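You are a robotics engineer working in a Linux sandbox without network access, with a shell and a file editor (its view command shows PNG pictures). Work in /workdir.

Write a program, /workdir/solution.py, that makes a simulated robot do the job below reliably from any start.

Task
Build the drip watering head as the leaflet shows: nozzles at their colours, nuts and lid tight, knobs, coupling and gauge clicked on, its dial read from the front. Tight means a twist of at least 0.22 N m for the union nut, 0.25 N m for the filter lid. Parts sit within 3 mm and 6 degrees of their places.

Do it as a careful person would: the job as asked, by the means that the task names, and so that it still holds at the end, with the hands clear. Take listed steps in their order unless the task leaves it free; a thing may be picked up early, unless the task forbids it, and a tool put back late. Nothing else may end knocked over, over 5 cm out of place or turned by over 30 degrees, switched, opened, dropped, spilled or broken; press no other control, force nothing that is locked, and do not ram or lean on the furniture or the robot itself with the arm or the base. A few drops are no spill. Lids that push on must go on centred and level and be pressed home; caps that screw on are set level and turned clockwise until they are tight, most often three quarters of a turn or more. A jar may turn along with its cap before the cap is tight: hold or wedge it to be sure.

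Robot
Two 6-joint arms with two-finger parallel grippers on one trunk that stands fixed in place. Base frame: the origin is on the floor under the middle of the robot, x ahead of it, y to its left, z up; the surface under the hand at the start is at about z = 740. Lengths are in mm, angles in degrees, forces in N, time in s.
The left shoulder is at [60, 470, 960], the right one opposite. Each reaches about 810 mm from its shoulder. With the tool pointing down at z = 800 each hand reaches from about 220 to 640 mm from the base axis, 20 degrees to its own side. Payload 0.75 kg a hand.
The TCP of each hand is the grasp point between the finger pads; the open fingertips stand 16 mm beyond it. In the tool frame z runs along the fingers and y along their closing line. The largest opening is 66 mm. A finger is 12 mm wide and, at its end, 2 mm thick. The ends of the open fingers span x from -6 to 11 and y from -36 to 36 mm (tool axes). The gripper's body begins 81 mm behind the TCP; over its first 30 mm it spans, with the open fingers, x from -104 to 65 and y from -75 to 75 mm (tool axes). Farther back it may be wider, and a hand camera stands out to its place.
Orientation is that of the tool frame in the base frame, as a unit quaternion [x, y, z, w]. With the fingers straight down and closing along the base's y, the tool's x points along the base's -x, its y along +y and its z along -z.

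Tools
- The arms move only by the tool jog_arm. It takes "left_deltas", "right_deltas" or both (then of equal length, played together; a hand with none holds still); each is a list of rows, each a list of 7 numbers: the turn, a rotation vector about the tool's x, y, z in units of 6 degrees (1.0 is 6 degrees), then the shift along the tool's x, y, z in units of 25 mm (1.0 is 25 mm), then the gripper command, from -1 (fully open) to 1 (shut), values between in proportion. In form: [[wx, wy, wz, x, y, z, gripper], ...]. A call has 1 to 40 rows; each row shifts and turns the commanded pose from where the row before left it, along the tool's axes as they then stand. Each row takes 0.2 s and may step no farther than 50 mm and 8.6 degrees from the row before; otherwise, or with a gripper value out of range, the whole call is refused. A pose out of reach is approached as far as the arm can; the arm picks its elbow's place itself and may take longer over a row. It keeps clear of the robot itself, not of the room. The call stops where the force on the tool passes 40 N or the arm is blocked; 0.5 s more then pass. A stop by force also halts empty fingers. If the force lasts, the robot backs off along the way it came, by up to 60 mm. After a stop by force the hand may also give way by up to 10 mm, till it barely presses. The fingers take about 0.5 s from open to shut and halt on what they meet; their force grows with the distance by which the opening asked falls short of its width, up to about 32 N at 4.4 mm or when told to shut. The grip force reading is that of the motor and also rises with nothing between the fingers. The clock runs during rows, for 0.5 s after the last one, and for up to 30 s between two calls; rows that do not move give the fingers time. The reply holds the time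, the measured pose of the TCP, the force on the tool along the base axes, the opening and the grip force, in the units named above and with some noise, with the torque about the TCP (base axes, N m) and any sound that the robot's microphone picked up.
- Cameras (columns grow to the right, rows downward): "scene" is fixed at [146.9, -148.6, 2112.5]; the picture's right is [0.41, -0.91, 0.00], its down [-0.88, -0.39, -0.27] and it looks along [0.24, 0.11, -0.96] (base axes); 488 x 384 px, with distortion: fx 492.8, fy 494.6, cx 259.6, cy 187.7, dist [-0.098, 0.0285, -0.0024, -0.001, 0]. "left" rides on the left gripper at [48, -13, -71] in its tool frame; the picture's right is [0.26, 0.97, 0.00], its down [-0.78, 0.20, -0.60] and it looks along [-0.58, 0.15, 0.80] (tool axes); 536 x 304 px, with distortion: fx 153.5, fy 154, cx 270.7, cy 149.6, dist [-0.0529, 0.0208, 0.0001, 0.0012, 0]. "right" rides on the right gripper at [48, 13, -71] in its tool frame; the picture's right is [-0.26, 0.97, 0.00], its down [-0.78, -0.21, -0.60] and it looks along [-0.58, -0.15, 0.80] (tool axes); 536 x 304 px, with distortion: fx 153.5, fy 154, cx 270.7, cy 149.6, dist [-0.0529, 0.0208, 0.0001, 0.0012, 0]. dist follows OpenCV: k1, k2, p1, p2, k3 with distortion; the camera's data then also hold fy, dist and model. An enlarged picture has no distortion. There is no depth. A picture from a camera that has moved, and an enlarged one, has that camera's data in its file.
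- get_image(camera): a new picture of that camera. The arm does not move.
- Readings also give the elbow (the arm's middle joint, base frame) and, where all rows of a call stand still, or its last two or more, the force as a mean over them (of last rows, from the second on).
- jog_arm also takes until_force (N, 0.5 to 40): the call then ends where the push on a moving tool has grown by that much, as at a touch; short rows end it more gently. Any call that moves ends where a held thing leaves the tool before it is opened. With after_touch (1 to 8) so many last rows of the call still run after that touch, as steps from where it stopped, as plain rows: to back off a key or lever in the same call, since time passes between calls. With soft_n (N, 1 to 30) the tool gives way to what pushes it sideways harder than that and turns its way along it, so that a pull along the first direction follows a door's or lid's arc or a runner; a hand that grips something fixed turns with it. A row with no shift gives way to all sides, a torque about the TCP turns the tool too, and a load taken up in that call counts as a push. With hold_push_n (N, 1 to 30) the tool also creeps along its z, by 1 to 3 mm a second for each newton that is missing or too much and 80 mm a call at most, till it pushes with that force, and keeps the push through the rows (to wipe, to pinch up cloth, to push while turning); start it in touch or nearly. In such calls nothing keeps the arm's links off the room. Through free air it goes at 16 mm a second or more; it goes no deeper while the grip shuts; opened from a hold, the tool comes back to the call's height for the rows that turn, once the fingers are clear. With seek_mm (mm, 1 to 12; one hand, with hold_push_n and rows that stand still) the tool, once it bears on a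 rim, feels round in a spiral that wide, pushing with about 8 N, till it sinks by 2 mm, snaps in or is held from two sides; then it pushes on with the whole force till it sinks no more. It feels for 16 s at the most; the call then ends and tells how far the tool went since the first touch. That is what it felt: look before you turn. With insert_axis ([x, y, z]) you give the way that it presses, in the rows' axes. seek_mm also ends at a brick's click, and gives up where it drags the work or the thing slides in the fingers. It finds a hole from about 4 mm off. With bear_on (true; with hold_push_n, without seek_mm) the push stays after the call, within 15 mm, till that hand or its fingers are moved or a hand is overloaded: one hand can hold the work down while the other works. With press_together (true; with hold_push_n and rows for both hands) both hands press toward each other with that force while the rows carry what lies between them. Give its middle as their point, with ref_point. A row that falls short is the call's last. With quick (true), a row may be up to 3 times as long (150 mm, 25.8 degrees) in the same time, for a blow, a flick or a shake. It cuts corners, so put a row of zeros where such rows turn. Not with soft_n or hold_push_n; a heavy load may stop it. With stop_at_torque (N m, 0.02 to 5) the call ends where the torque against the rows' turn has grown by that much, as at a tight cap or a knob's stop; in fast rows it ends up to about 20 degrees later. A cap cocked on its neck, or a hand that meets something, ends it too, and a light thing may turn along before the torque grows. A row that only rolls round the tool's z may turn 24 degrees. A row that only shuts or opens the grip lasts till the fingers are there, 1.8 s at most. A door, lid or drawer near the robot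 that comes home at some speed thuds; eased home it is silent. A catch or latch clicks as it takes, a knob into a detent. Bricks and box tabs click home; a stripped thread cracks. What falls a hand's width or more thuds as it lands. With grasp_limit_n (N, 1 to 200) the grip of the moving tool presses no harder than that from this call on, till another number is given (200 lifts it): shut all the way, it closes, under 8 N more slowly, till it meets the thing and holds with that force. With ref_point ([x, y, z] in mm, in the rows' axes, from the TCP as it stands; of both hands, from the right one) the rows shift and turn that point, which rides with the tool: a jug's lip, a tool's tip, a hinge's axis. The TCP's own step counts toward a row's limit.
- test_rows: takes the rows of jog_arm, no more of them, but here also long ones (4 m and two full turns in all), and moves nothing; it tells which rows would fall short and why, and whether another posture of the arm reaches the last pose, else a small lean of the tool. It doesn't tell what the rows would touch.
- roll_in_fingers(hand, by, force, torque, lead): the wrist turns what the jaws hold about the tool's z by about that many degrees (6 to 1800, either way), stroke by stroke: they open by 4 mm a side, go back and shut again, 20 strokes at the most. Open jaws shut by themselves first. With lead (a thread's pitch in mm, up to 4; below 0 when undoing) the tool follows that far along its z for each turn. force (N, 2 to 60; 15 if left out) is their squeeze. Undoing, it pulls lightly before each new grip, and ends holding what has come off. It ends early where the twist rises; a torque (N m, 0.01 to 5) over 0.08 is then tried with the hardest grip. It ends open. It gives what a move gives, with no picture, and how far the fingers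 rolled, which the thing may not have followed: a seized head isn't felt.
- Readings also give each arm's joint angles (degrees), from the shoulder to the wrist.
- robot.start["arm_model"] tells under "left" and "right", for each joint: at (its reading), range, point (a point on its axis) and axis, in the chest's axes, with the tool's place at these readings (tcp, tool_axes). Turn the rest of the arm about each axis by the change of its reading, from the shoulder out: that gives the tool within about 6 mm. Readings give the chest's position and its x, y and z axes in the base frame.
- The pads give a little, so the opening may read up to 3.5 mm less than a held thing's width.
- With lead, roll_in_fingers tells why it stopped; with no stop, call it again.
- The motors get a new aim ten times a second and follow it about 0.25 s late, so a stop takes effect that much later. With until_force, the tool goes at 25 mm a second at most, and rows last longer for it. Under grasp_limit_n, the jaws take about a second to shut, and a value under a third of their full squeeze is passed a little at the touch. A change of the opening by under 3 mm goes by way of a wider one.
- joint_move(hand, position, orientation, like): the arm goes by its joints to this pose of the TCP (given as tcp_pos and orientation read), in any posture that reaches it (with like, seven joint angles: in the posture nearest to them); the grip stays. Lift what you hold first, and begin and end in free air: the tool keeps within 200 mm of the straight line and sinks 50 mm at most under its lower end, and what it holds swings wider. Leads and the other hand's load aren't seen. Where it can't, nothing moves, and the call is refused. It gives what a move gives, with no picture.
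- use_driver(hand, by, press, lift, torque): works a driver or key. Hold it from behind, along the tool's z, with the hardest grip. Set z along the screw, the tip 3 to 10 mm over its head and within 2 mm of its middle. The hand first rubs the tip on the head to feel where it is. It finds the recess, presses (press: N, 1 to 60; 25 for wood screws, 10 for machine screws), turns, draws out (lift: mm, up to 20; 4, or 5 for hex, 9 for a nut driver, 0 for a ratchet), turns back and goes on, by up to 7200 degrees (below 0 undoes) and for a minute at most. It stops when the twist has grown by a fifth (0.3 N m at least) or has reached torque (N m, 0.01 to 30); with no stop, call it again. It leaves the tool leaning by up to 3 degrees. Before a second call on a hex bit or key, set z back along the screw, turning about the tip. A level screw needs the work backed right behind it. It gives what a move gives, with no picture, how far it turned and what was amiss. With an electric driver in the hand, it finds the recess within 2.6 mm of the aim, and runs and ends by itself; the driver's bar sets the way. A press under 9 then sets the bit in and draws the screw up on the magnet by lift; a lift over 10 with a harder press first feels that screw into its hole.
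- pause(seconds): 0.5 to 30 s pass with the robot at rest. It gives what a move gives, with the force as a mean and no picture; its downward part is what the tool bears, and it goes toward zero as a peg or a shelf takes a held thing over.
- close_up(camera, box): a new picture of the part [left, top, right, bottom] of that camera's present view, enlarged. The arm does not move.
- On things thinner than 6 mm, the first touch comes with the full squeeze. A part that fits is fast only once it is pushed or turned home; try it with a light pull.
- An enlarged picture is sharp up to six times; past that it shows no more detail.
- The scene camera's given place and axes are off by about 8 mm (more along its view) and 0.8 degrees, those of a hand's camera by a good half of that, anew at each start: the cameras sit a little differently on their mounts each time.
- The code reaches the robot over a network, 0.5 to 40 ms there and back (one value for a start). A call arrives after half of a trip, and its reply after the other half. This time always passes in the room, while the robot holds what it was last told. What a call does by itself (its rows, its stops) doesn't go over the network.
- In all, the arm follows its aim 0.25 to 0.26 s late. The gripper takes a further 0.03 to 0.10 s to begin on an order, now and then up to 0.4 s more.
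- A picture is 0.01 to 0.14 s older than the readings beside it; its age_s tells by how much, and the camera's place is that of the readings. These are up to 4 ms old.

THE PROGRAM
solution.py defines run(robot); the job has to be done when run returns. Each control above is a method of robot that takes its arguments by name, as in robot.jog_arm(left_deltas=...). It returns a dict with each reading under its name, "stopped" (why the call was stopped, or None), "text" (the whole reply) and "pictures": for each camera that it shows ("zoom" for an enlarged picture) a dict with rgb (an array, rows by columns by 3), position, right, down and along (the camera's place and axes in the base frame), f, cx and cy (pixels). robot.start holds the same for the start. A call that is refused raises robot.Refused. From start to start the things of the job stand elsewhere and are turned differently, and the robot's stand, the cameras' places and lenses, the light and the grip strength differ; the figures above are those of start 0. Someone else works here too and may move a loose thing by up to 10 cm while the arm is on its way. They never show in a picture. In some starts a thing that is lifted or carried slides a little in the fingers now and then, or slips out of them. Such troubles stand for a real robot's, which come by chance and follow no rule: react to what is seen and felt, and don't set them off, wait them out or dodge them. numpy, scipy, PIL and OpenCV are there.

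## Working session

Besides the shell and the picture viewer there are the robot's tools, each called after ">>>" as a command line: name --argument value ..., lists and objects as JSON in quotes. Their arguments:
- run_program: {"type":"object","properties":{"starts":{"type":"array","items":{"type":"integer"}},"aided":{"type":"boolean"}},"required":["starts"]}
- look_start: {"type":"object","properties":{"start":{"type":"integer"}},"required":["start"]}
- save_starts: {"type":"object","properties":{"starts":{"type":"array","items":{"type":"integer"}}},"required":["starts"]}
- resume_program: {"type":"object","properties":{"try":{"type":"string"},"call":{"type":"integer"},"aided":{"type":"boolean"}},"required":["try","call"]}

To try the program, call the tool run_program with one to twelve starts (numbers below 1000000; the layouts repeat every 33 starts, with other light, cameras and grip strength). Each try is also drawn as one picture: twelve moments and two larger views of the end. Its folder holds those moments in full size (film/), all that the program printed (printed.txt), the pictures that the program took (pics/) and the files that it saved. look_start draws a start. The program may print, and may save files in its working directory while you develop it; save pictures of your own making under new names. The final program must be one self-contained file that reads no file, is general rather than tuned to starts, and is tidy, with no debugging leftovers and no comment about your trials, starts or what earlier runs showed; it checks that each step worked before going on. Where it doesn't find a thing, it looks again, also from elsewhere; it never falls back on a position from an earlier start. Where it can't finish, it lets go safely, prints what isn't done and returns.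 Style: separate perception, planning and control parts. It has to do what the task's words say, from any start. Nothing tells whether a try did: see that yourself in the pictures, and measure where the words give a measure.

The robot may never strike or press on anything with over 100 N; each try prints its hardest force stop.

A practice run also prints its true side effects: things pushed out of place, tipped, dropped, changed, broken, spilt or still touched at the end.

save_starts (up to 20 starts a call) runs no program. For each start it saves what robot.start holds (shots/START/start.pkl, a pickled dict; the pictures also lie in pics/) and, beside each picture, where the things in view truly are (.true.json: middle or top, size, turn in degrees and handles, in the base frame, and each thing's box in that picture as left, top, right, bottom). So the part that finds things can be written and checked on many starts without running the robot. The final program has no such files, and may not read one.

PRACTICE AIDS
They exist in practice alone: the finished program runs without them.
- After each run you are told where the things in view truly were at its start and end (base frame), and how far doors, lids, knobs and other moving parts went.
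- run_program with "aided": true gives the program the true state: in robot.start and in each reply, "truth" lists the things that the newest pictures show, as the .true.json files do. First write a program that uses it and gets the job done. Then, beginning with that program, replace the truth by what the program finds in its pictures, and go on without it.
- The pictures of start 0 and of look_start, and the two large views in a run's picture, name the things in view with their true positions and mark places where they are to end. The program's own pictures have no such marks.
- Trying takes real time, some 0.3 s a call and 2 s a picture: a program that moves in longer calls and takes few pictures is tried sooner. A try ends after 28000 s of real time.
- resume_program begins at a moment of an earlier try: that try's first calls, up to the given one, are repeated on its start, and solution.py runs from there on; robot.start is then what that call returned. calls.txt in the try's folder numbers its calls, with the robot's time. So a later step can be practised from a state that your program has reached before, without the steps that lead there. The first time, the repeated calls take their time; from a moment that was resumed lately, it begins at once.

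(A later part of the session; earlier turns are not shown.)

```bash
cd /workdir && cat src/60_control.py src/80_skills.py
```

```text
# ======================================================================================
# Control
# ======================================================================================

class Stopped(Trouble):
    """The robot ended a move by itself."""


class Arm:
    """Moves one hand to true poses, allowing for the give and the friction of its joints."""

    SCATTER = np.array([0.08, 0.15, 0.15, 0.12, 0.12, 0.15])    # degrees by which a small step may miss
    REVERSAL = np.array([0.4, 4.0, 1.5, 0.4, 0.4, 0.4])         # how much worse it is where it turns back
    STIFFNESS = np.array([0.75, 4.6, 4.0, 0.18, 0.65, 0.18])    # N m per degree

    def __init__(self, body, hand):
        self.body, self.hand, self.chain = body, hand, body.calibration.arms[hand]
        self.lens = body.robot.start["pictures"][hand]
        self.grip, self.load, self.load_gap = -1.0, None, 0.0      # the load is a part in the tool's frame
        self.gains = np.ones(3)         # the white balance of its camera
        self.read(body.robot.start)
        self.forget_command(adrift=False)

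    def read(self, reply):
        """Takes the readings; the pose is told more finely than the joint angles, so both are used."""
        angles = np.array(reply[self.hand + "_joint angles"])[Kinematics.JOINTS]
        tool, jacobian = self.chain.jacobian(angles)
        noise = np.array([0.1] * 3 + [0.06] * 3)
        jacobian, miss = jacobian / noise[:, None], twist_between(tool, read_pose(reply, self.hand)) / noise
        self.angles = angles + np.linalg.solve(jacobian.T @ jacobian + np.eye(6) / 0.04 ** 2, jacobian.T @ miss)
        self.gap, self.force = reply[self.hand + "_finger_gap"], length(reply[self.hand + "_wrist_force"])
        self.twist = reply[self.hand + "_torque"][2]        # N m against a clockwise turn; up to 0.1 of it is friction

    def forget_command(self, adrift=True):
        """After a stop the command is only known to lie near the readings."""
        self.command, self.lead, self.way, self.adrift = self.angles.copy(), np.zeros(6), np.zeros(6), adrift

    @property
    def true_angles(self):
        return self.angles + self.body.calibration.joint_errors(self.hand, self.angles)

    @property
    def tool(self):
        return self.chain.forward(self.true_angles)

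    @property
    def camera(self):
        return self.tool @ self.body.calibration.mount(self.hand)

    @property
    def held(self):
        return self.load.carried(self.tool)

    @property
    def holding(self):
        return self.load is not None and self.gap > max(self.load_gap - 6, 0.4 * self.load_gap)

    def trail(self, angles, way):
        """How far the joints stay behind their command when they have last moved that way."""
        load = self.chain.weight_torques(angles)[1]
        friction = np.array([0.13, 0.17 + 0.08 * load, 0.28, 0.11, 0.18, 0.1])
        return way * friction + (0, 0.55 - 0.13 * load, 0, 0, 0, 0)

    def rows_to(self, command):
        """One row, or as many as it takes, to a command for the joints."""
        step = inverse(self.chain.forward(self.command)) @ self.chain.forward(command)
        turn = rotvec(step[:3, :3])
        if length(turn) > 8.4 or length(step[:3, 3]) > 49:
            return self.rows_to((self.command + command) / 2) + self.rows_to(command)
        self.command = command
        return [[*(turn / 6), *(step[:3, 3] / 25), self.grip]]

    def still(self, count):
        return [[0.0] * 6 + [self.grip]] * count

    def rows_through(self, postures, give=0):
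        """Rows that take the joints through true angles."""
        rows, last = [], self.angles
        for true in postures:
            angles = self.body.calibration.read_angles(self.hand, true)
            self.way = np.where(abs(angles - last) > 0.015, np.sign(angles - last), self.way)
            rows += self.rows_to(angles + self.lead + self.trail(angles, self.way) + give)
            last = angles
        return rows

    def posture(self, goal):
        angles = self.chain.backward(goal)
        if angles is None:
            raise Trouble(f"the {self.hand} hand cannot reach {goal[:3, 3].round()}")
        return angles

    def way_through(self, corners, pace):
        """Postures through the given ones, about `pace` mm apart, with a soft start and end."""
        corners = np.array([self.true_angles, *corners])
        tools = [self.chain.forward(angles) for angles in corners]
        steps = [max(length(twist_between(a, b)[:3]) / pace, 1e-6) for a, b in zip(tools, tools[1:])]
        marks = np.r_[0, np.cumsum(np.maximum(steps, np.abs(np.diff(corners, axis=0)).max(1) / 7))]
        count = int(marks[-1]) + 1 + 2 * (marks[-1] > 0.3)
        speeds = np.minimum(np.minimum(np.arange(count) + 1.5, count - np.arange(count) - 0.3), 3)
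        if speeds.max() * marks[-1] > 1.15 * speeds.sum():
            speeds = np.insert(speeds, count // 2, speeds.max())
        stops = np.cumsum(speeds) / speeds.sum() * marks[-1]
        return np.column_stack([np.interp(stops, marks, joint) for joint in corners.T])

    def straight(self, goals):
        """Postures on straight lines through the goals."""
        corners, postures = [self.tool, *goals], []
        for a, b in zip(corners, corners[1:]):
            twist = twist_between(a, b)
            count = int(max(length(twist[:3]) / 15, length(twist[3:]) / 5)) + 1
            postures += [self.posture(moved(a, twist * k / count)) for k in range(1, count + 1)]
        return postures

    def relax(self):
        """Rows that take the strain off the shoulder and the elbow, which would otherwise creep on."""
        way = self.way * (1, 0, 0, 1, 1, 1)
        command = self.command + self.trail(self.angles, way) - self.trail(self.angles, self.way)
        self.way = way
        return self.still(1) + self.rows_to(command)

    def learn_lead(self, share):
        """Beyond its trail, a joint that has just moved shows the lead that it needs, or after a stop where its command is."""
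        excess = self.command - self.angles - self.trail(self.angles, self.way) - self.lead
        if self.adrift:
            self.command, self.adrift = self.command - excess, False
        else:
            self.lead += share * excess

    def move(self, *goals, pace=30.0, rest=True):
        self.body.move({self: self.straight(goals)}, pace, rest)

    def nudge(self, goal, point, slack):
        """One small step of those joints that help to bring a point of the tool to its place in the goal.

        `slack` is the twist by which it may miss. Returns False where no step is worth making.
        """
        tool, jacobian = self.chain.jacobian(self.true_angles, point)
        jacobian = jacobian / np.array(slack)[:, None]
        miss = twist_between(tool @ pose(point), goal @ pose(point)) / slack
        risk = ((jacobian * self.SCATTER) ** 2).sum(0)
        best, step = miss @ miss - 1, None
        for use in itertools.product((0, 1), repeat=6):
            part = jacobian * use
            trial = np.linalg.solve(part.T @ part + np.eye(6) * 1e-3, part.T @ miss)
            cost = length(miss - part @ trial) ** 2 + risk @ (use * np.where(trial * self.way > 0, 0.3, self.REVERSAL))
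            if cost < best:
                best, step = cost, trial
        if step is None:
            return False
        way = np.where(step != 0, np.sign(step), self.way)
        command = self.command + step + self.trail(self.angles, way) - self.trail(self.angles, self.way)
        self.way = way
        rows = self.rows_to(command - 0.4 * step) + self.rows_to(command)
        self.body.play({self: rows + (self.relax() if step[1:3].any() else [])})
        self.learn_lead(0.4)
        return True

    def settle(self, goal, point=FINGERTIP, slack=(0.2, 0.2, 0.5, 0.5, 0.5, 1.0), tries=10):
        """Brings the tool to a pose near by; gives the twist that is left."""
        for _ in range(tries):
            if not self.nudge(goal, point, slack):
                break
        return twist_between(self.tool @ pose(point), goal @ pose(point))

    def creep(self, goal, push=0.0, point=FINGERTIP):
        """One slow move to a pose near by, where it may meet something; `push` is a further force downward."""
        step = self.posture(goal) - self.true_angles
        worthwhile = abs(step) > self.SCATTER
        self.way = self.way * worthwhile
        postures = self.way_through([self.true_angles + step * worthwhile], 4)
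        self.body.play({self: self.rows_through(postures, self.give_for(-push * UP, point))})

    def sink(self, goal, point=FINGERTIP):
        """Lowers the tool into a pose without passing it, and presses little if something is in the way."""
        aim = 2.5
        for _ in range(4):
            above = carry(self.tool, point)[2] - carry(goal, point)[2]
            if above < 0.5:
                break
            aim = aim if above > aim + 3 else max(min(0, aim - 0.7 * above), -1.5)
            self.creep(shifted(goal, UP * aim))

    def ease(self, push=0.0):
        """Rows that take all strain off the arm where it stands, but for a push downward."""
        self.way = np.zeros(6)
        command = self.angles + self.lead + self.trail(self.angles, self.way) + self.give_for(-push * UP, FINGERTIP)
        return self.rows_to((self.command + command) / 2) + self.rows_to(command)

    @property
    def rolled(self):
        """The last joint's angle, counted clockwise as seen from above."""
        return self.chain.sense * self.angles[5]

    @property
    def roll_lag(self):
        return self.chain.sense * self.command[5] - self.rolled

    def roll(self, by, step, **options):
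        """Turns the last joint on; tells whether it went all the way."""
        count = max(1, int(np.ceil(abs(by) / step)))
        self.command = self.command + np.eye(6)[5] * self.chain.sense * by
        rows = [[0, 0, by / count / 6, 0, 0, 0, self.grip]] * count
        stopped = self.body.call("jog_arm", **{self.hand + "_deltas": rows}, **options)["stopped"]
        if stopped:
            self.forget_command()
        return not stopped

    def give_for(self, force, point):
        """By how much the joints must be commanded on to push with a force at a point of the tool."""
        _, jacobian = self.chain.jacobian(self.true_angles, point)
        return np.degrees(jacobian[:3]).T @ force / 1000 / self.STIFFNESS

    def open_to(self, gap, **options):
        self.grip = float(np.clip(1 - gap / 33, -1, 1))
        return self.body.play({self: self.still(1)}, **options)

    def picture(self, box):
        box = [int(round(side)) for side in box]
        return self.body.robot.close_up(camera=self.hand, box=box)["pictures"]["zoom"]

    def look(self, points, border=6):
        """An enlarged view of the hand's camera that takes in the points."""
        camera, lens = self.camera, self.lens
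        local = carry(inverse(camera), points)
        flat = (local[:, :2] / np.maximum(local[:, 2:], 1)).clip(-2, 2)
        r2, (k1, k2) = (flat ** 2).sum(1, keepdims=True).clip(max=4), lens["dist"][:2]
        pixels = flat * (1 + k1 * r2 + k2 * r2 ** 2) * lens["f"] + (lens["cx"], lens["cy"])
        size = np.array(lens["rgb"].shape[1::-1])
        low, high = (pixels.min(0) - border).clip(0, size), (pixels.max(0) + border).clip(0, size)
        half = size / 2 * np.clip(((high - low) / size).max(), 1 / 6, 1)
        middle = ((low + high) / 2).clip(half, size - half)
        return View(self.picture([*(middle - half), *(middle + half)]), camera, self.tool, self.gap, self.gains)


class Body:
    """The robot: both arms and what is known of them."""

    def __init__(self, robot):
        self.robot, self.calibration = robot, Calibration(robot.start)
        self.arms = {hand: Arm(self, hand) for hand in HANDS}
        self.latched = False        # whether a catch was last heard to take, not to come off

    def call(self, name, **arguments):
        try:
            reply = getattr(self.robot, name)(**arguments)
        except self.robot.Refused as refusal:
            for arm in self.arms.values():
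                arm.forget_command()
            raise Trouble(f"{name} was refused: {refusal}") from refusal
        for arm in self.arms.values():
            arm.read(reply)
        sounds = " ".join(line for line in reply["text"].split("\n") if line.startswith("heard"))
        for sound in re.findall("snap|click|pop", sounds):
            self.latched = sound != "pop"
        return reply

    def play(self, rows, **options):
        """Plays rows for one arm or both; a stop is a trouble."""
        count = max(map(len, rows.values()))
        rows = {arm: some + arm.still(count - len(some)) for arm, some in rows.items()}
        for first in range(0, count, 40):
            deltas = {arm.hand + "_deltas": np.array(some[first:first + 40]).tolist() for arm, some in rows.items()}
            reply = self.call("jog_arm", **deltas, **options)
            if reply["stopped"]:
                for arm in rows:
                    arm.forget_command()
                raise Stopped(reply["stopped"])
        for arm in rows:
            if arm.load and not arm.holding:
                raise Trouble(f"the {arm.load.kind.name} slipped out of the hand")
        return reply

    def move(self, postures, pace=30.0, rest=True):
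        """Moves one arm or both at once, each through its own postures."""
        self.play({arm: arm.rows_through(arm.way_through(some, pace)) + (arm.relax() if rest else [])
                   for arm, some in postures.items()})
        for arm in postures:
            arm.learn_lead(0.8)

    def travel(self, goals, room):
        """Takes hands over all things into their poses; a hand with no goal goes out of the way first."""
        for arm in self.arms.values():
            if arm not in goals and length((arm.tool - parking(arm.chain))[:3, 3]) > 40:
                self.move({arm: self.way(arm, parking(arm.chain), room)})
        self.move({arm: self.way(arm, goal, room) for arm, goal in goals.items()},
                  pace=22 if any(arm.load for arm in goals) else 32)

    @staticmethod
    def way(arm, goal, room):
        skin = np.vstack([finger_skin(arm.gap)[::3], HAND_SKIN[::2]] + ([arm.load.hull] if arm.load else []))
        return room.way(arm.chain, arm.tool, goal, skin)

    def park(self, room):
        self.travel({arm: parking(arm.chain) for arm in self.arms.values()}, room)


# ======================================================================================
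# Control: what the hands do
# ======================================================================================

class Hands:
    """Takes parts, puts them on and fastens them."""

    FINE = (0.3, 0.3, 1.5, 1, 1, 2)
    FEWEST_DEGREES = 700        # a thread that jams sooner is cocked, and is turned back
    QUICK_DEGREES = 850         # from here on its end may come within the next stroke
    LEAST_TWIST, FULL_TWIST = 0.36, 0.48    # N m as read: what counts as tight, and where the wrist stops
< truncated lines 310-336 >
        """Pushes the gasket against the boss of its holder, which leaves room for a finger on one side."""
        def centred():
            return shifted(grasp(), -side * (GASKET_WALL + 0.8) * part.pose[:3, 1] - 1.5 * UP)

        arm.move(shifted(centred(), 10 * UP), pace=15)
        self.lookout.see_part(arm, part, 4)
        arm.settle(shifted(centred(), 7 * UP), slack=(0.6, 0.6, 2, 1, 1, 2), tries=4)
        arm.sink(centred())
        out = side * part.pose[:3, 1]
        arm.creep(shifted(centred(), 9.5 * out))
        arm.move(shifted(centred(), 5 * out), shifted(centred(), 5 * out + 10 * UP), pace=6)
        part.pose = shifted(part.pose, 2 * out)

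    def pick(self, part, transfer):
        arm, kind = self.body.arms[transfer.hand], part.kind
        part.pose, part.dial = part.pose @ transfer.twist, part.dial - heading(transfer.twist[:, 0])

        def grasp():
            return part.pose @ inverse(transfer.hold)

        side = np.sign(inverse(transfer.hold)[1, 3]) * by_wall(transfer.hold)
        width = GASKET.height if side else kind.grip_width
        if side and angle_between(part.pose[:3, 2], UP) < 6 and part.pose[2, 3] > BOARD + 0.5:
            self.push_gasket(arm, part, grasp, side)
        arm.grip = 1 - transfer.gap / 33
        clear = max(part.hull[:, 2].max() - carry(grasp(), FINGERTIP)[2], 0)
        arm.move(shifted(grasp(), UP * (clear + 8)), pace=15)
        if not self.lookout.see_part(arm, part, 10 if kind is GASKET else 6):
            raise Trouble(f"the {kind.name} is not seen any more")
        arm.settle(shifted(grasp(), UP * (clear + 5)), slack=self.FINE if kind in RINGS else (0.7, 0.7, 2, 1, 1, 2), tries=5)
        arm.sink(shifted(grasp(), -1.2 * UP * (kind is GASKET)))        # it is so low that the fingertips may well touch down
        hold = inverse(arm.tool) @ part.pose
        arm.open_to(0, grasp_limit_n=kind.squeeze)
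        self.body.call("pause", seconds=0.5)
        if not max(2, width - 4.5) < arm.gap < width + 2.5:
            raise Trouble(f"the fingers closed to {arm.gap:.0f} mm on the {kind.name}")
        hold[1, 3] = np.sign(hold[1, 3]) * GASKET_WALL if side else 0
        self.bench.loose.remove(part)
        arm.load, arm.load_gap = Part(kind, hold, dial=part.dial), arm.gap
        arm.move(shifted(arm.tool, 22 * UP), pace=6)
        self.lookout.see_held(arm, sure=False)

    def let_go(self, arm, push=0.0):
        """Opens the fingers a little and lifts them clear of the part."""
        part, play, arm.load = arm.held, 6.5 if by_wall(arm.load.pose) else 9, None
        self.body.play({arm: arm.ease(push)})
        arm.open_to(min(66, arm.load_gap + play))
        clear = part.hull[:, 2].max() - carry(arm.tool, FINGERTIP)[2]
        arm.move(shifted(arm.tool, UP * (clear + 22)), pace=10)

    def put_down(self, arm, target):
        """Sets the part that is in the hand on the table."""
        def tool():
            return target @ inverse(arm.load.pose)

        self.travel(arm, shifted(tool(), 25 * UP))
        self.lookout.see_held(arm)
        arm.move(shifted(tool(), 8 * UP), pace=10)
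        arm.settle(shifted(tool(), 7 * UP), arm.load.pose[:3, 3], slack=(3, 3, 2, 0.8, 0.8, 3), tries=3)
        for depth in (-4, -2, 0, 2, 4, 6, 8):
            arm.creep(shifted(tool(), -depth * UP))
            if arm.held.pose[2, 3] > target[2, 3] - depth + 2:
                break
        self.bench.loose.append(arm.held)
        self.let_go(arm)

    # --- Putting on -------------------------------------------------------------------

    def lower(self, arm, seat, base):
        """Takes the held part down an upright line through `base`; tells whether it got to its rest."""
        def height():
            return arm.held.pose[2, 3] - base[2, 3]

        def tool(z):
            return shifted(base, UP * z) @ inverse(arm.load.pose)

        if seat.kind in RINGS:
            tips = carry(inverse(arm.load.pose), finger_skin(arm.gap))[:, 2].min()
            rest = max(seat.rest, seat.rim + 0.7 - tips)
            arm.sink(tool(rest + 0.7), arm.load.pose[:3, 3])
            arm.settle(tool(rest), arm.load.pose[:3, 3], slack=(0.25, 0.25, 1, 1.5, 1.5, 3), tries=6)
            return height() < rest + 3
        push, stalls, clicks, self.body.latched = 0, 0, seat.fastening == "click", False
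        with contextlib.suppress(Stopped):
            for _ in range(40):
                was = height()
                step = 1 if push else stalls + (2.5 if clicks else np.clip((was - seat.rest) / 2, 2.5, 9))
                arm.creep(tool(max(was - step, seat.rest - 3)), push, arm.load.pose[:3, 3])
                gained, depth = was - height(), seat.rim - height()
                if depth < -1:      # still in the air, where a push would take the hand aside
                    stalls = stalls + 1 if gained < 0.8 else 0
                else:
                    push, stalls = push + (3 if gained < 0.8 else -min(push, 3) if gained > 2.5 else 0), 0
                if clicks and push and length((arm.held.pose - base)[:2, 3]) > 4.3:
                    return self.body.latched or depth > 8
                hardest = 3 if not clicks else 6 if depth < 1 else 12 if depth < 3 else 24
                if self.body.latched or push > hardest or stalls > 3 or arm.force > 33 or height() < seat.rest - 4:
                    break
        return self.body.latched or height() < (seat.rim - 5 if clicks else min((seat.rim + seat.rest) / 2, seat.rest + 4))

    def insert(self, arm, seat, target):
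        """Puts the part that is in the hand on its seat."""
        plate = self.bench.plate.pose
        yaw = heading((inverse(plate) @ target)[:, 0])

        def place(z, offset=(0, 0)):
            return plate @ pose((*offset, 0)) @ seat.at(z, -arm.load.dial if seat.kind is GAUGE else yaw)

        def tool(z, offset=(0, 0)):
            return place(z, offset) @ inverse(arm.load.pose)

        def look(radius, fresh=False):
            self.lookout.see_held(arm)
            return self.lookout.see_plate(arm, arm.look(around(self.bench.place(seat, min(seat.rim, 80)), radius, 25, 5)), fresh)

        self.travel(arm, tool(seat.rim + 25))
        plate = look(65, fresh=True)
        for offset in self.PECKS[:2 if seat.kind in RINGS else None]:
            arm.move(tool(seat.rim + 5), pace=10)
            plate = look(42)
            arm.settle(tool(seat.rim + 3.5, offset), arm.load.pose[:3, 3], slack=self.FINE, tries=7)
            if self.lower(arm, seat, place(0, offset)):
                seat.occupy()
                self.let_go(arm, push=3 * (seat.fastening == "click"))
                seat.fast = seat.fastening == "click" and self.body.latched
                return
            self.body.play({arm: arm.ease()})
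        raise Trouble(f"the {seat.kind.name} does not go on")

    def reach_over(self, seat):
        """Brings a hand over a part on its seat; gives the arm, its pose when the part is home, and one clear above it."""
        hand, tool = self.planner.pressing(seat)
        arm, (gap, top) = self.body.arms[hand], PRESSED[seat.kind]
        arm.grip, clear = 1 - 52 / 33, 20 + seat.kind.height - top
        self.travel(arm, shifted(self.bench.plate.pose @ tool, (clear + 25) * UP))
        tool = self.lookout.see_plate(arm, arm.look(around(self.bench.place(seat, 55), 65, 25, 5)), fresh=True) @ tool
        arm.grip = 1 - gap / 33
        arm.move(shifted(tool, (clear + 3) * UP), pace=10)
        arm.settle(shifted(tool, clear * UP), slack=(0.4, 0.4, 2, 2, 2, 3), tries=5)
        return arm, tool, shifted(tool, (clear + 20) * UP)

    def press(self, seat):
        """Presses a part from above till it clicks, or a seal gently till it lies flat; gives the arm that did it."""
        arm, tool, above = self.reach_over(seat)
        arm.sink(shifted(tool, 4 * UP))
        self.body.latched = False
        with contextlib.suppress(Stopped):
            for push in range(0, 4 if seat.kind is SEAL else 34, 3):
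                arm.creep(shifted(tool, -UP), push)
                if self.body.latched or arm.force > 35:
                    break
        self.body.play({arm: arm.ease()})
        arm.move(above, pace=10)
        arm.open_to(52)
        seat.fast = self.body.latched
        return arm

    def level(self, seat):
        """Pushes the low side of a gasket that hangs on the neck inward and up, so that the other side comes off the rim."""
        arm, tool, above = self.reach_over(seat)
        inward = unit((self.bench.place(seat) - carry(tool, FINGERTIP)) @ tool[:3, 1] * tool[:3, 1])
        arm.sink(tool)
        for way, height in ((10.5, 0), (10.5, 5), (10.5, 10), (3, 10)):
            arm.creep(shifted(tool, way * inward + height * UP))
        arm.move(shifted(above, 3 * inward), pace=10)
        return arm

    # --- Screwing ---------------------------------------------------------------------

    def screw(self, seat):
        """Turns a nut or a lid clockwise, stroke by stroke, till it is tight; gives the arm that did it."""
        arm, gap = self.body.arms[self.planner.screwing(self.bench.place(seat))], min(66, seat.kind.grip_width + 12)
        tips, plate = seat.home + (9 if seat.kind is LID else -1.5), self.bench.plate.pose

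        def tool(z):
            place = carry(plate, (seat.x, seat.y, z + FINGERTIP[2]))
            return pose(place, tool_turn(heading(place - arm.chain.shoulder) + 150))

        def turn(stroke):
            arm.open_to(0, grasp_limit_n=200)
            if not -6 < arm.gap - seat.kind.grip_width < 3:
                raise Trouble(f"the fingers closed to {arm.gap:.0f} mm on the {seat.kind.name}")
            begin = arm.rolled
            try:
                outcome = stroke()
            finally:
                seat.turned += arm.rolled - begin
            self.body.play({arm: arm.ease()})
            arm.open_to(gap)
            return outcome

        arm.grip = 1 - gap / 33
        self.travel(arm, tool(seat.rest + 50))
        plate = self.lookout.see_plate(arm, arm.look(around(self.bench.place(seat, 55), 65, 25, 5)), fresh=True)
        arm.move(tool(seat.rest + seat.kind.height + 5), pace=15)
        plate = self.lookout.see_plate(arm, arm.look(around(self.bench.place(seat, 55), 50, 25, 5)))
        arm.settle(tool(seat.rest + seat.kind.height + 3), (0, 0, 16), slack=(0.5, 0.5, 2, 0.7, 0.7, 3), tries=5)
        arm.sink(tool(tips))
        stiff = False
        for _ in range(9):
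            arm.settle(tool(tips), (0, 0, 16), slack=(0.4, 0.4, 1.5, 0.7, 0.7, 5), tries=4)
            twist = turn(lambda: self.tighten(arm)) if stiff else 0.0
            if twist > self.LEAST_TWIST:
                break
            stiff = not stiff and turn(lambda: self.spin(arm, 10 if seat.turned < self.QUICK_DEGREES else 4))
            arm.roll(-150 - arm.rolled, 22)
            arm.learn_lead(0.4)
        seat.fast = twist > self.LEAST_TWIST and seat.turned > self.FEWEST_DEGREES
        if seat.fast:
            seat.height = seat.home
            print(f"Tight: {seat.kind.name}, at {twist:.2f} N m after {seat.turned / 360:.1f} turns")
        elif twist > self.LEAST_TWIST:
            for _ in range(int(seat.turned / 300) + 2):
                arm.roll(150 - arm.rolled, 22)
                turn(lambda: arm.roll(-300, 10))
            seat.turned = 0.0
        arm.move(shifted(arm.tool, UP * (seat.height + seat.kind.height + 22 - tips)), pace=10)
        return arm

    @staticmethod
    def spin(arm, step):
        """One stroke of the wrist; tells whether the thread grew stiff."""
        while arm.rolled < 145:
            if not arm.roll(min(150 - arm.rolled, 39 * step), step, stop_at_torque=0.16) or arm.twist > 0.2:
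                return True
        return False

    def tighten(self, arm):
        """Turns on in small steps; gives the greatest twist that this took, or none if the thread gave way.

        The wrist's lag shows finely how the twist changes, and the mean of the torque's readings shows its level.
        """
        lags, readings = [], []
        for _ in range(18):
            arm.roll(2, 2)
            lags.append(arm.roll_lag * arm.STIFFNESS[5])
            readings.append(arm.twist)
            twists = np.array(lags) - np.mean(lags) + np.mean(readings)
            if twists[-1] > self.FULL_TWIST:
                break
        return twists.max() if twists[-1] > 0.12 else 0.0

    # --- Shifting the plate -----------------------------------------------------------

    def drag(self, shift):
        """Both hands take a post of the plate each and slide it over the table."""
        grips = {self.body.arms[hand]: grip for hand, grip in self.planner.pulling_grips(shift).items()}
        tools, planned = {}, self.bench.plate.pose
        for arm, (_, gap) in grips.items():
            arm.grip = 1 - gap / 33
        self.body.travel({arm: shifted(tool, 70 * UP) for arm, (tool, _) in grips.items()}, Room(self.bench))
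        for arm, (tool, _) in grips.items():
            view = arm.look(around(carry(tool, FINGERTIP), 70, 10, 30))
            tools[arm] = self.lookout.see_plate(arm, view, fresh=not tools) @ inverse(planned) @ tool
            if length((tools[arm] - tool)[:3, 3]) > 20:
                raise Trouble("the plate has moved")
        self.body.move({arm: arm.straight([shifted(tool, 42 * UP)]) for arm, tool in tools.items()}, pace=15)
        for arm, tool in tools.items():
            arm.settle(shifted(tool, 40 * UP), slack=(0.8, 0.8, 3, 2, 2, 3), tries=3)
            arm.sink(tool)
            arm.grip = 1.0
        self.body.play({arm: arm.still(5) for arm in tools}, grasp_limit_n=200)
        try:
            self.pull(list(tools), shift)
        finally:
            for arm in tools:
                arm.lead = np.zeros(6)
            self.body.play({arm: arm.ease() for arm in tools})
            for arm, (_, gap) in grips.items():
                arm.grip = 1 - gap / 33
            self.body.play({arm: arm.still(3) for arm in tools})
            self.body.move({arm: [drawn_in(arm.chain, shifted(arm.tool, z * UP)) for z in (15, 35, 75)] for arm in tools}, pace=12)

    def pull(self, arms, shift):
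        """The arms learn from step to step by how much they must lead; a slight lift eases the plate."""
        starts, plate = {arm: arm.tool for arm in arms}, self.bench.plate
        count = int(length(shift) / 18) + 1
        for arm in arms:
            arm.lead += arm.give_for(3 * UP, FINGERTIP)
        for share in np.r_[np.arange(1, count + 1) / count, 1]:
            if min(arm.gap for arm in arms) < 20:
                break
            self.body.move({arm: [arm.posture(shifted(starts[arm], share * shift))] for arm in arms}, pace=8, rest=False)
            x, y, _ = np.mean([(arm.tool - starts[arm])[:3, 3] for arm in arms], axis=0)
            self.bench.plate = Mark(plate.x + x, plate.y + y, TABLE, plate.yaw)
```

```bash
cd /workdir && cat src/90_job.py && sed -n 1,40p src/10_geometry.py
```

```text
# ======================================================================================
# The job
# ======================================================================================

class Job:
    def __init__(self, robot):
        self.body, self.bench = Body(robot), Bench(seats=leaflet_steps(list(NOZZLES)))
        self.planner = Planner(self.bench, self.body.calibration.arms)
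        self.lookout = Lookout(self.body, self.bench)
        self.hands = Hands(self.body, self.bench, self.lookout, self.planner)
        self.vain_searches = Counter()

    def get_ready(self):
        self.body.park(Room(self.bench))
        self.lookout.calibrate()
        self.bench.seats = leaflet_steps(self.lookout.label_colours())
        self.lookout.search(np.array([self.bench.plate.x, -200, TABLE]), 30)
        self.bench.outline_boards()

    def find(self, kind):
        """A loose part of a kind: of those that are well seen, the nearest one to the robot."""
        if kind in self.bench.missing() and self.vain_searches[kind] < 2:
            lost = [(self.lookout.search_fallen, 20)] if kind in self.bench.last_seen else []
            for search, views in lost + [(self.lookout.search, 30), (self.lookout.search_fallen, 80)]:
                if kind in self.bench.missing():
                    search(self.bench.last_seen.get(kind, self.bench.plate.pose[:3, 3]), views, kind)
            self.vain_searches[kind] += kind in self.bench.missing()
        parts = [part for part in self.bench.loose if part.kind is kind]
        if not parts:
            raise Trouble(f"no {kind.name} is to be found")
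        return min(parts, key=lambda part: length(part.centre[:2]) + 1000 * (part.score < WELL_SEEN))

    def dropped_into(self, seat):
        """Tells whether a part that went missing at its seat is in its place after all."""
        lost = self.bench.last_seen.get(seat.kind)
        if lost is None or seat.kind not in self.bench.missing() or length((lost - self.bench.place(seat))[:2]) > 20:
            return False
        seat.occupy()
        return self.lookout.see_seated(seat)

    def bring(self, seat):
        """Takes a part to its seat, by way of the table where one grip does not do; gives the arm that put it on."""
        for _ in range(8):
            if self.dropped_into(seat):
                return None
            part = self.find(seat.kind)
            transfer, last = self.planner.next_move(part, seat)
            if self.hands.approach(part, transfer):
                arm = self.body.arms[transfer.hand]
                self.hands.pick(part, transfer)
                if last:
                    self.hands.insert(arm, seat, transfer.target)
                    return arm
                self.hands.put_down(arm, transfer.target)
        raise Trouble(f"the {seat.kind.name} cannot be brought to its place")

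    def clear_away(self, part, keep_out):
        transfer = self.planner.to_table(part, keep_out=keep_out)
        if transfer.cost == np.inf:
            raise Trouble(f"the {part.kind.name} cannot be taken out of the plate's way")
        if self.hands.approach(part, transfer):
            self.hands.pick(part, transfer)
            self.hands.put_down(self.body.arms[transfer.hand], transfer.target)

    def place_plate(self):
        """Slides the plate to where the hands reach all that is left to do."""
        for _ in range(10):
            shift = self.planner.plate_goal()
            if shift is None:
                return
            way = self.planner.swept(shift)
            blocking = [part for part in self.bench.loose
                        if cv2.pointPolygonTest(way, tuple(part.centre[:2]), True) > -part.kind.radius - 15]
            if blocking:
                self.clear_away(blocking[0], way)
            else:
                self.hands.drag(self.planner.next_stroke(shift))
                self.body.park(Room(self.bench))
                self.lookout.locate_plate()
                for arm in self.body.arms.values():
                    self.lookout.sight_plate(arm, [(270, 15, 0)])

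    def check(self, seat, arm=None):
        if not self.lookout.see_seated(seat, arm):
            raise Trouble(f"the {seat.kind.name} is not seen in its place")

    def fill(self, seat):
        """Does what is still to be done at a seat."""
        self.empty_hands()
        self.place_plate()
        self.check(seat, self.bring(seat) if seat.height is None else None)
        fasten = self.hands.level if seat.kind is GASKET else self.hands.screw if seat.fastening == "screw" else self.hands.press
        for _ in range(2):
            if not seat.fast:
                self.check(seat, fasten(seat))
        if not seat.fast and seat.kind not in RINGS:        # a ring is also pressed flat by the part that follows it
            raise Trouble(f"the {seat.kind.name} is not fast")
        seat.done = True

    def empty_hands(self):
        for arm in self.body.arms.values():
            if arm.load:
                self.hands.put_down(arm, self.planner.to_rest(arm.hand, arm.load, arm.held.centre))

    def note_loss(self, arm):
        """A part has left the fingers; if that was over its seat, it may be in place."""
        lost, arm.load = arm.held, None
        self.bench.last_seen[lost.kind] = lost.centre
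        seat = self.bench.open_seats[0]
        if seat.kind is lost.kind and length((self.bench.place(seat) - lost.centre)[:2]) < 15:
            seat.occupy()

    def withdraw(self):
        """Takes the hands up and out of the work; a hand keeps the part that it carries."""
        for arm in self.body.arms.values():
            if arm.load and not arm.holding:
                self.note_loss(arm)
        for arm in self.body.arms.values():
            self.body.play({arm: arm.ease()})
            if not arm.load:
                arm.open_to(min(66, arm.gap + 12))
            if arm.tool[2, 3] < TABLE + 140:
                self.body.move({arm: [drawn_in(arm.chain, shifted(arm.tool, z * UP)) for z in (15, 35, 60)]}, pace=10)

    def recover(self):
        self.withdraw()
        self.lookout.locate_plate()
        self.empty_hands()
        for seat in self.bench.open_seats[:1]:
            for below in self.bench.beneath(seat):
                self.check(below)

    @staticmethod
    def succeeds(step, *arguments):
        try:
            step(*arguments)
        except (Trouble, ValueError, LookupError, ArithmeticError, cv2.error) as trouble:
            print("Trouble:", trouble)
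            return False
        return True

    def attempt(self, tries, step, *arguments):
        for _ in range(tries):
            if self.succeeds(step, *arguments):
                return True
            self.succeeds(self.recover)
        return False

    def build(self):
        failures = Counter()
        while self.bench.open_seats and failures[self.bench.open_seats[0]] < 10 and sum(failures.values()) < 40:
            seat = self.bench.open_seats[0]
            failures[seat] += not self.attempt(1, self.fill, seat)

    def finish(self):
        self.empty_hands()
        self.body.park(Room(self.bench))

    def run(self):
        if self.attempt(3, self.get_ready):
            self.build()
        self.attempt(3, self.finish)
        for seat in self.bench.open_seats:
            print("Not done:", seat.kind.name)


def run(robot):
    Job(robot).run()
"""Builds the drip watering head that the leaflet shows.

Lengths are in mm, angles in degrees and forces in N. A pose is a 4 x 4 matrix in the base frame.
The parts of this file: geometry, models, perception, planning, control, the job.
"""
import contextlib
import copy
import itertools
import re
from collections import Counter
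from dataclasses import dataclass, field

import cv2
import numpy as np
from scipy.spatial import ConvexHull
from scipy.spatial.distance import cdist
from scipy.spatial.transform import Rotation

cv2.setNumThreads(1)

HANDS = ("left", "right")
UP = np.array([0.0, 0.0, 1.0])


class Trouble(Exception):
    """A step did not work; the caller may try again."""


# ======================================================================================
# Geometry
# ======================================================================================

def rot(vector):
    """The rotation matrix of a rotation vector."""
    return cv2.Rodrigues(np.radians(np.asarray(vector, float)))[0]


def rotvec(matrix):
    return Rotation.from_matrix(matrix).as_rotvec(degrees=True)
```

```bash
cd /workdir && sed -n 1,48p src/80_skills.py; ls runs | tail -15; cat dev/trace.py | head -60
```

```text
# ======================================================================================
# Control: what the hands do
# ======================================================================================

class Hands:
    """Takes parts, puts them on and fastens them."""

    FINE = (0.3, 0.3, 1.5, 1, 1, 2)
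    FEWEST_DEGREES = 700        # a thread that jams sooner is cocked, and is turned back
    QUICK_DEGREES = 850         # from here on its end may come within the next stroke
    LEAST_TWIST, FULL_TWIST = 0.36, 0.48    # N m as read: what counts as tight, and where the wrist stops
    PECKS = [(0, 0), (0, 0), (0.9, 0), (-0.9, 0), (0, 0.9), (0, -0.9), (1.2, 1.2), (-1.2, -1.2), (1.2, -1.2), (-1.2, 1.2)]

    def __init__(self, body, bench, lookout, planner):
        self.body, self.bench, self.lookout, self.planner = body, bench, lookout, planner

    def travel(self, arm, goal):
        self.body.travel({arm: goal}, Room(self.bench))

    # --- Taking and putting down ------------------------------------------------------

    def approach(self, part, transfer):
        """Brings the open hand over a part; tells whether the part is as the transfer expects it."""
        arm, before, dial = self.body.arms[transfer.hand], part.pose, part.dial
        tool = part.pose @ transfer.twist @ inverse(transfer.hold)
        arm.grip = 1 - (66 if part.kind is GASKET else transfer.gap) / 33
        self.travel(arm, shifted(tool, UP * (part.hull[:, 2].max() + 40 - carry(tool, FINGERTIP)[2])))
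        if not self.lookout.see_part(arm, part, 24):
            self.bench.loose.remove(part)
            self.bench.last_seen[part.kind] = part.centre
            self.lookout.take_parts(arm.look(around(part.centre, 110, 0, 0)))
            self.lookout.search(part.centre, 2)
            return False
        change, tool = twist_between(before, part.pose), part.pose @ transfer.twist @ inverse(transfer.hold)
        same = length(change[:3]) < 8 and length(change[3:]) < 6 and abs(wrap(part.dial - dial)) < 5
        return same and reach_cost(arm.chain, tool) < np.inf and arm.chain.span(tool) < arm.chain.REACH - 9

    def push_gasket(self, arm, part, grasp, side):
        """Pushes the gasket against the boss of its holder, which leaves room for a finger on one side."""
        def centred():
            return shifted(grasp(), -side * (GASKET_WALL + 0.8) * part.pose[:3, 1] - 1.5 * UP)

        arm.move(shifted(centred(), 10 * UP), pace=15)
        self.lookout.see_part(arm, part, 4)
        arm.settle(shifted(centred(), 7 * UP), slack=(0.6, 0.6, 2, 1, 1, 2), tries=4)
        arm.sink(centred())
043_start326
043_start327
043_start328
044_start330
044_start336
044_start338
044_start340
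044_start343
044_start345
044_start348
044_start350
044_start351
044_start356
044_start357
044_start362

# ---------------- tracing for development runs
import functools, traceback, sys
LOG=open('log.txt','w'); VIEWS=[]; ST=dict(t=0,calls=0,job=None,t0=time.time())
def say(*a): print('%6.1f'%ST['t'],*a,file=LOG,flush=True)
def keep(v,tag,*things,**k):
    im=np.ascontiguousarray(v.rgb[:,:,::-1])
    for shape,at,others in things: draw(v,shape,at,others,im,sc=1)
    VIEWS.append(dict(pack(v,tag=tag,things=[t[1:] for t in things],**k),png=cv2.imencode('.jpg',v.rgb,[1,97])[1])); cv2.imwrite('v%03d.jpg'%len(VIEWS),label(im,'%d %s'%(len(VIEWS),tag))); return 'v%d'%len(VIEWS)
def wrapm(cls,name,before=None,after=None):
    static=isinstance(cls.__dict__[name],staticmethod); f=getattr(cls,name)
    def g(*a,**k):
        if before: before(*a,**k)
        r=f(*a,**k)
        if after: after(r,*a,**k)
        return r
    setattr(cls,name,staticmethod(g) if static else g)
def wrapf(name,after):
    f=globals()[name]
    def g(*a,**k):
        r=f(*a,**k); after(r,*a,**k); return r
    globals()[name]=g
def _called(r,s,name,**k):
    ST['t']=r['time_s']; ST['calls']+=1; ST['last']=r; h=[l for l in r['text'].split('\n') if l.startswith('heard')]
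    if h or r['stopped']: say('   !',name,r['stopped'] or '',h)
wrapm(Body,'call',after=_called)
wrapm(Arm,'picture',before=lambda *a:ST.update(calls=ST['calls']+1))
def tilt(X): return angle_between(X[:3,2],UP)
wrapf('fit_resting',lambda f,v,p,reach,o:say('  part',p.kind.name,'%.2f'%f.score,'at',f.pose[:3,3].round(1),'tilt %.0f'%tilt(f.pose),'d',(f.pose-p.pose)[:3,3].round(1),keep(v,'%s %.2f'%(p.kind.name,f.score),(p.kind.shape,f.pose,o),kind=p.kind.name,start=p.pose)))
wrapf('fit_held',lambda f,v,l,sure:say('  held %.2f'%f.score,f.points,'change',twist_between(l.pose,inverse(v.tool)@f.pose).round(1),'gap',v.gap,keep(v,'held %.2f'%f.score,(l.kind.shape,f.pose,NO_SOLIDS),kind=l.kind.name,start=l.pose)))
wrapf('read_dial',lambda r,v,at:say('  dial %.0f q %.2f'%r))
wrapf('find_mount',lambda r,*a:say('mount %.2f'%r[1],r[0][:3,3]))
wrapf('find_plate',lambda f,v,o:say('find_plate %.2f'%f.score,f.points,f.pose[:3,3].round(),keep(v,'find %.2f'%f.score,(PLATE,f.pose,o))))
wrapf('find_parts',lambda r,v,k,i:say('find_parts',['%s %.2f %s%s'%(p.kind.name.split()[-1],p.score,p.centre.round().astype(int),'' if p.upright else 'L') for p in r],keep(v,'parts',*[(p.kind.shape,p.pose,NO_SOLIDS) for p in r])))
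wrapf('fit_plate',lambda f,v,g,reach,o:ST.update(pf=(f,v,g,o)))
wrapm(Clutter,'candidates',after=lambda r,s:say('  fallen?',s.kind.name,[x[:3,3].round().astype(int).tolist() for x in r],keep(s.view,'fallen?',*[(s.kind.shape,x,s.solids) for x in r[:2]])))
wrapm(Clutter,'confirm',after=lambda r,s,c,o:say('  FALLEN %.2f'%r.score,r.points,carry(r.pose,s.kind.middle).round(),'tilt %.0f'%tilt(r.pose),keep(o.view,'fallen %.2f'%r.score,(s.kind.shape,r.pose,s.solids),kind=s.kind.name)))
wrapm(Lookout,'take_plate',before=lambda s,arm,v,f,fresh:say('  plate %.2f'%f.score,f.points,'d',twist_between(s.bench.plate.pose,f.pose).round(1),'fresh'*bool(fresh),keep(v,'plate %.2f'%f.score,(PLATE,f.pose,s.obstacles(arm)))))
def desc(t): return '%s pitch %d cost %.1f to %s'%(t.hand,round(np.degrees(np.arctan2(inverse(t.hold)[0,2],-inverse(t.hold)[2,2]))),t.cost,t.target[:3,3].round())
wrapm(Hands,'approach',before=lambda s,p,t:say(' approach',p.kind.name,p.centre.round(),desc(t)))
wrapm(Hands,'put_down',before=lambda s,*a:say(' put_down'))
wrapm(Hands,'insert',before=lambda s,arm,seat,t:say(' insert',seat.x))
wrapm(Hands,'screw',before=lambda s,seat:say(' screw'),after=lambda r,s,seat:say(' turned %.0f'%seat.turned,seat.fast))
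for _n in ('press','level'): wrapm(Hands,_n,before=lambda s,seat:(say(' PRESS',seat.low_side),ST.update(press=(s.bench,seat),steps=[])),after=lambda r,s,seat:(say(' pressed',seat.fast,' '.join(ST['steps'])),ST.update(press=None)))
wrapm(Lookout,'sight_plate',after=lambda r,s,arm,v:say('gains',arm.hand,arm.gains,r))
wrapm(Body,'travel',after=lambda r,s,goals,room:[say('  travel off',a.hand,twist_between(g,a.tool).round(1),a.lead.round(1)) for a,g in goals.items() if length((g-a.tool)[:3,3])>9])
wrapm(Hands,'drag',before=lambda s,sh:say(' drag',sh,s.bench.plate),after=lambda r,s,sh:say(' dragged',s.bench.plate))
wrapm(Body,'move',after=lambda r,s,p,*a,**k:len(p)==2 and k.get('rest') is False and say('   pull',[(x.tool[:3,3].round(),x.gap,ST['last'][x.hand+'_wrist_force']) for x in p]))
def _low(s,arm,seat,base): ST.update(base=base,steps=[])
def _lowered(r,s,arm,seat,base): say('  lower',r,' '.join(ST['steps']),*(['end',(inverse(base)@arm.held.pose)[:3,3].round(1),'tilt %.1f'%tilt(arm.held.pose)] if seat.kind in RINGS else [])); ST['base']=None
wrapm(Hands,'lower',_low,_lowered)
def _creep(r,s,goal,push=0,point=None):
    if ST.get('press'): b,seat=ST['press']; d=carry(inverse(b.plate.pose)@s.tool,FINGERTIP)-(seat.x,seat.y,0); ST['steps'].append('%.1f(%.1f,%.1f)F%d/%d'%(d[2],d[0],d[1],push,s.force))
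    if ST.get('base') is not None and s.load: d=(inverse(ST['base'])@s.held.pose)[:3,3]; ST['steps'].append('%.1f(%.1f,%.1f)%s'%(d[2],d[0],d[1],'F%d/%d'%(push,s.force) if push else ''))
wrapm(Arm,'creep',after=_creep)
wrapm(Arm,'sink',after=lambda r,s,goal,point=FINGERTIP:say('  sunk',twist_between(goal@pose(point),s.tool@pose(point)).round(1)))
wrapm(Arm,'settle',after=lambda r,*a,**k:length(r[:2])>.7 and say('  settle',r.round(1)))
wrapm(Arm,'roll',after=lambda r,s,by,step,**k:by>0 and say('   roll %.0f → %.1f lag %.2f Tz %.2f gap %.1f'%(by,s.rolled,s.roll_lag,ST['last'][s.hand+'_torque'][2],s.gap)))
wrapm(Arm,'open_to',after=lambda r,s,gap,**k:gap==0 and say('  closed',s.gap,r[s.hand+'_grasp_force']))
def _seated(r,v,seat,P,f):
```

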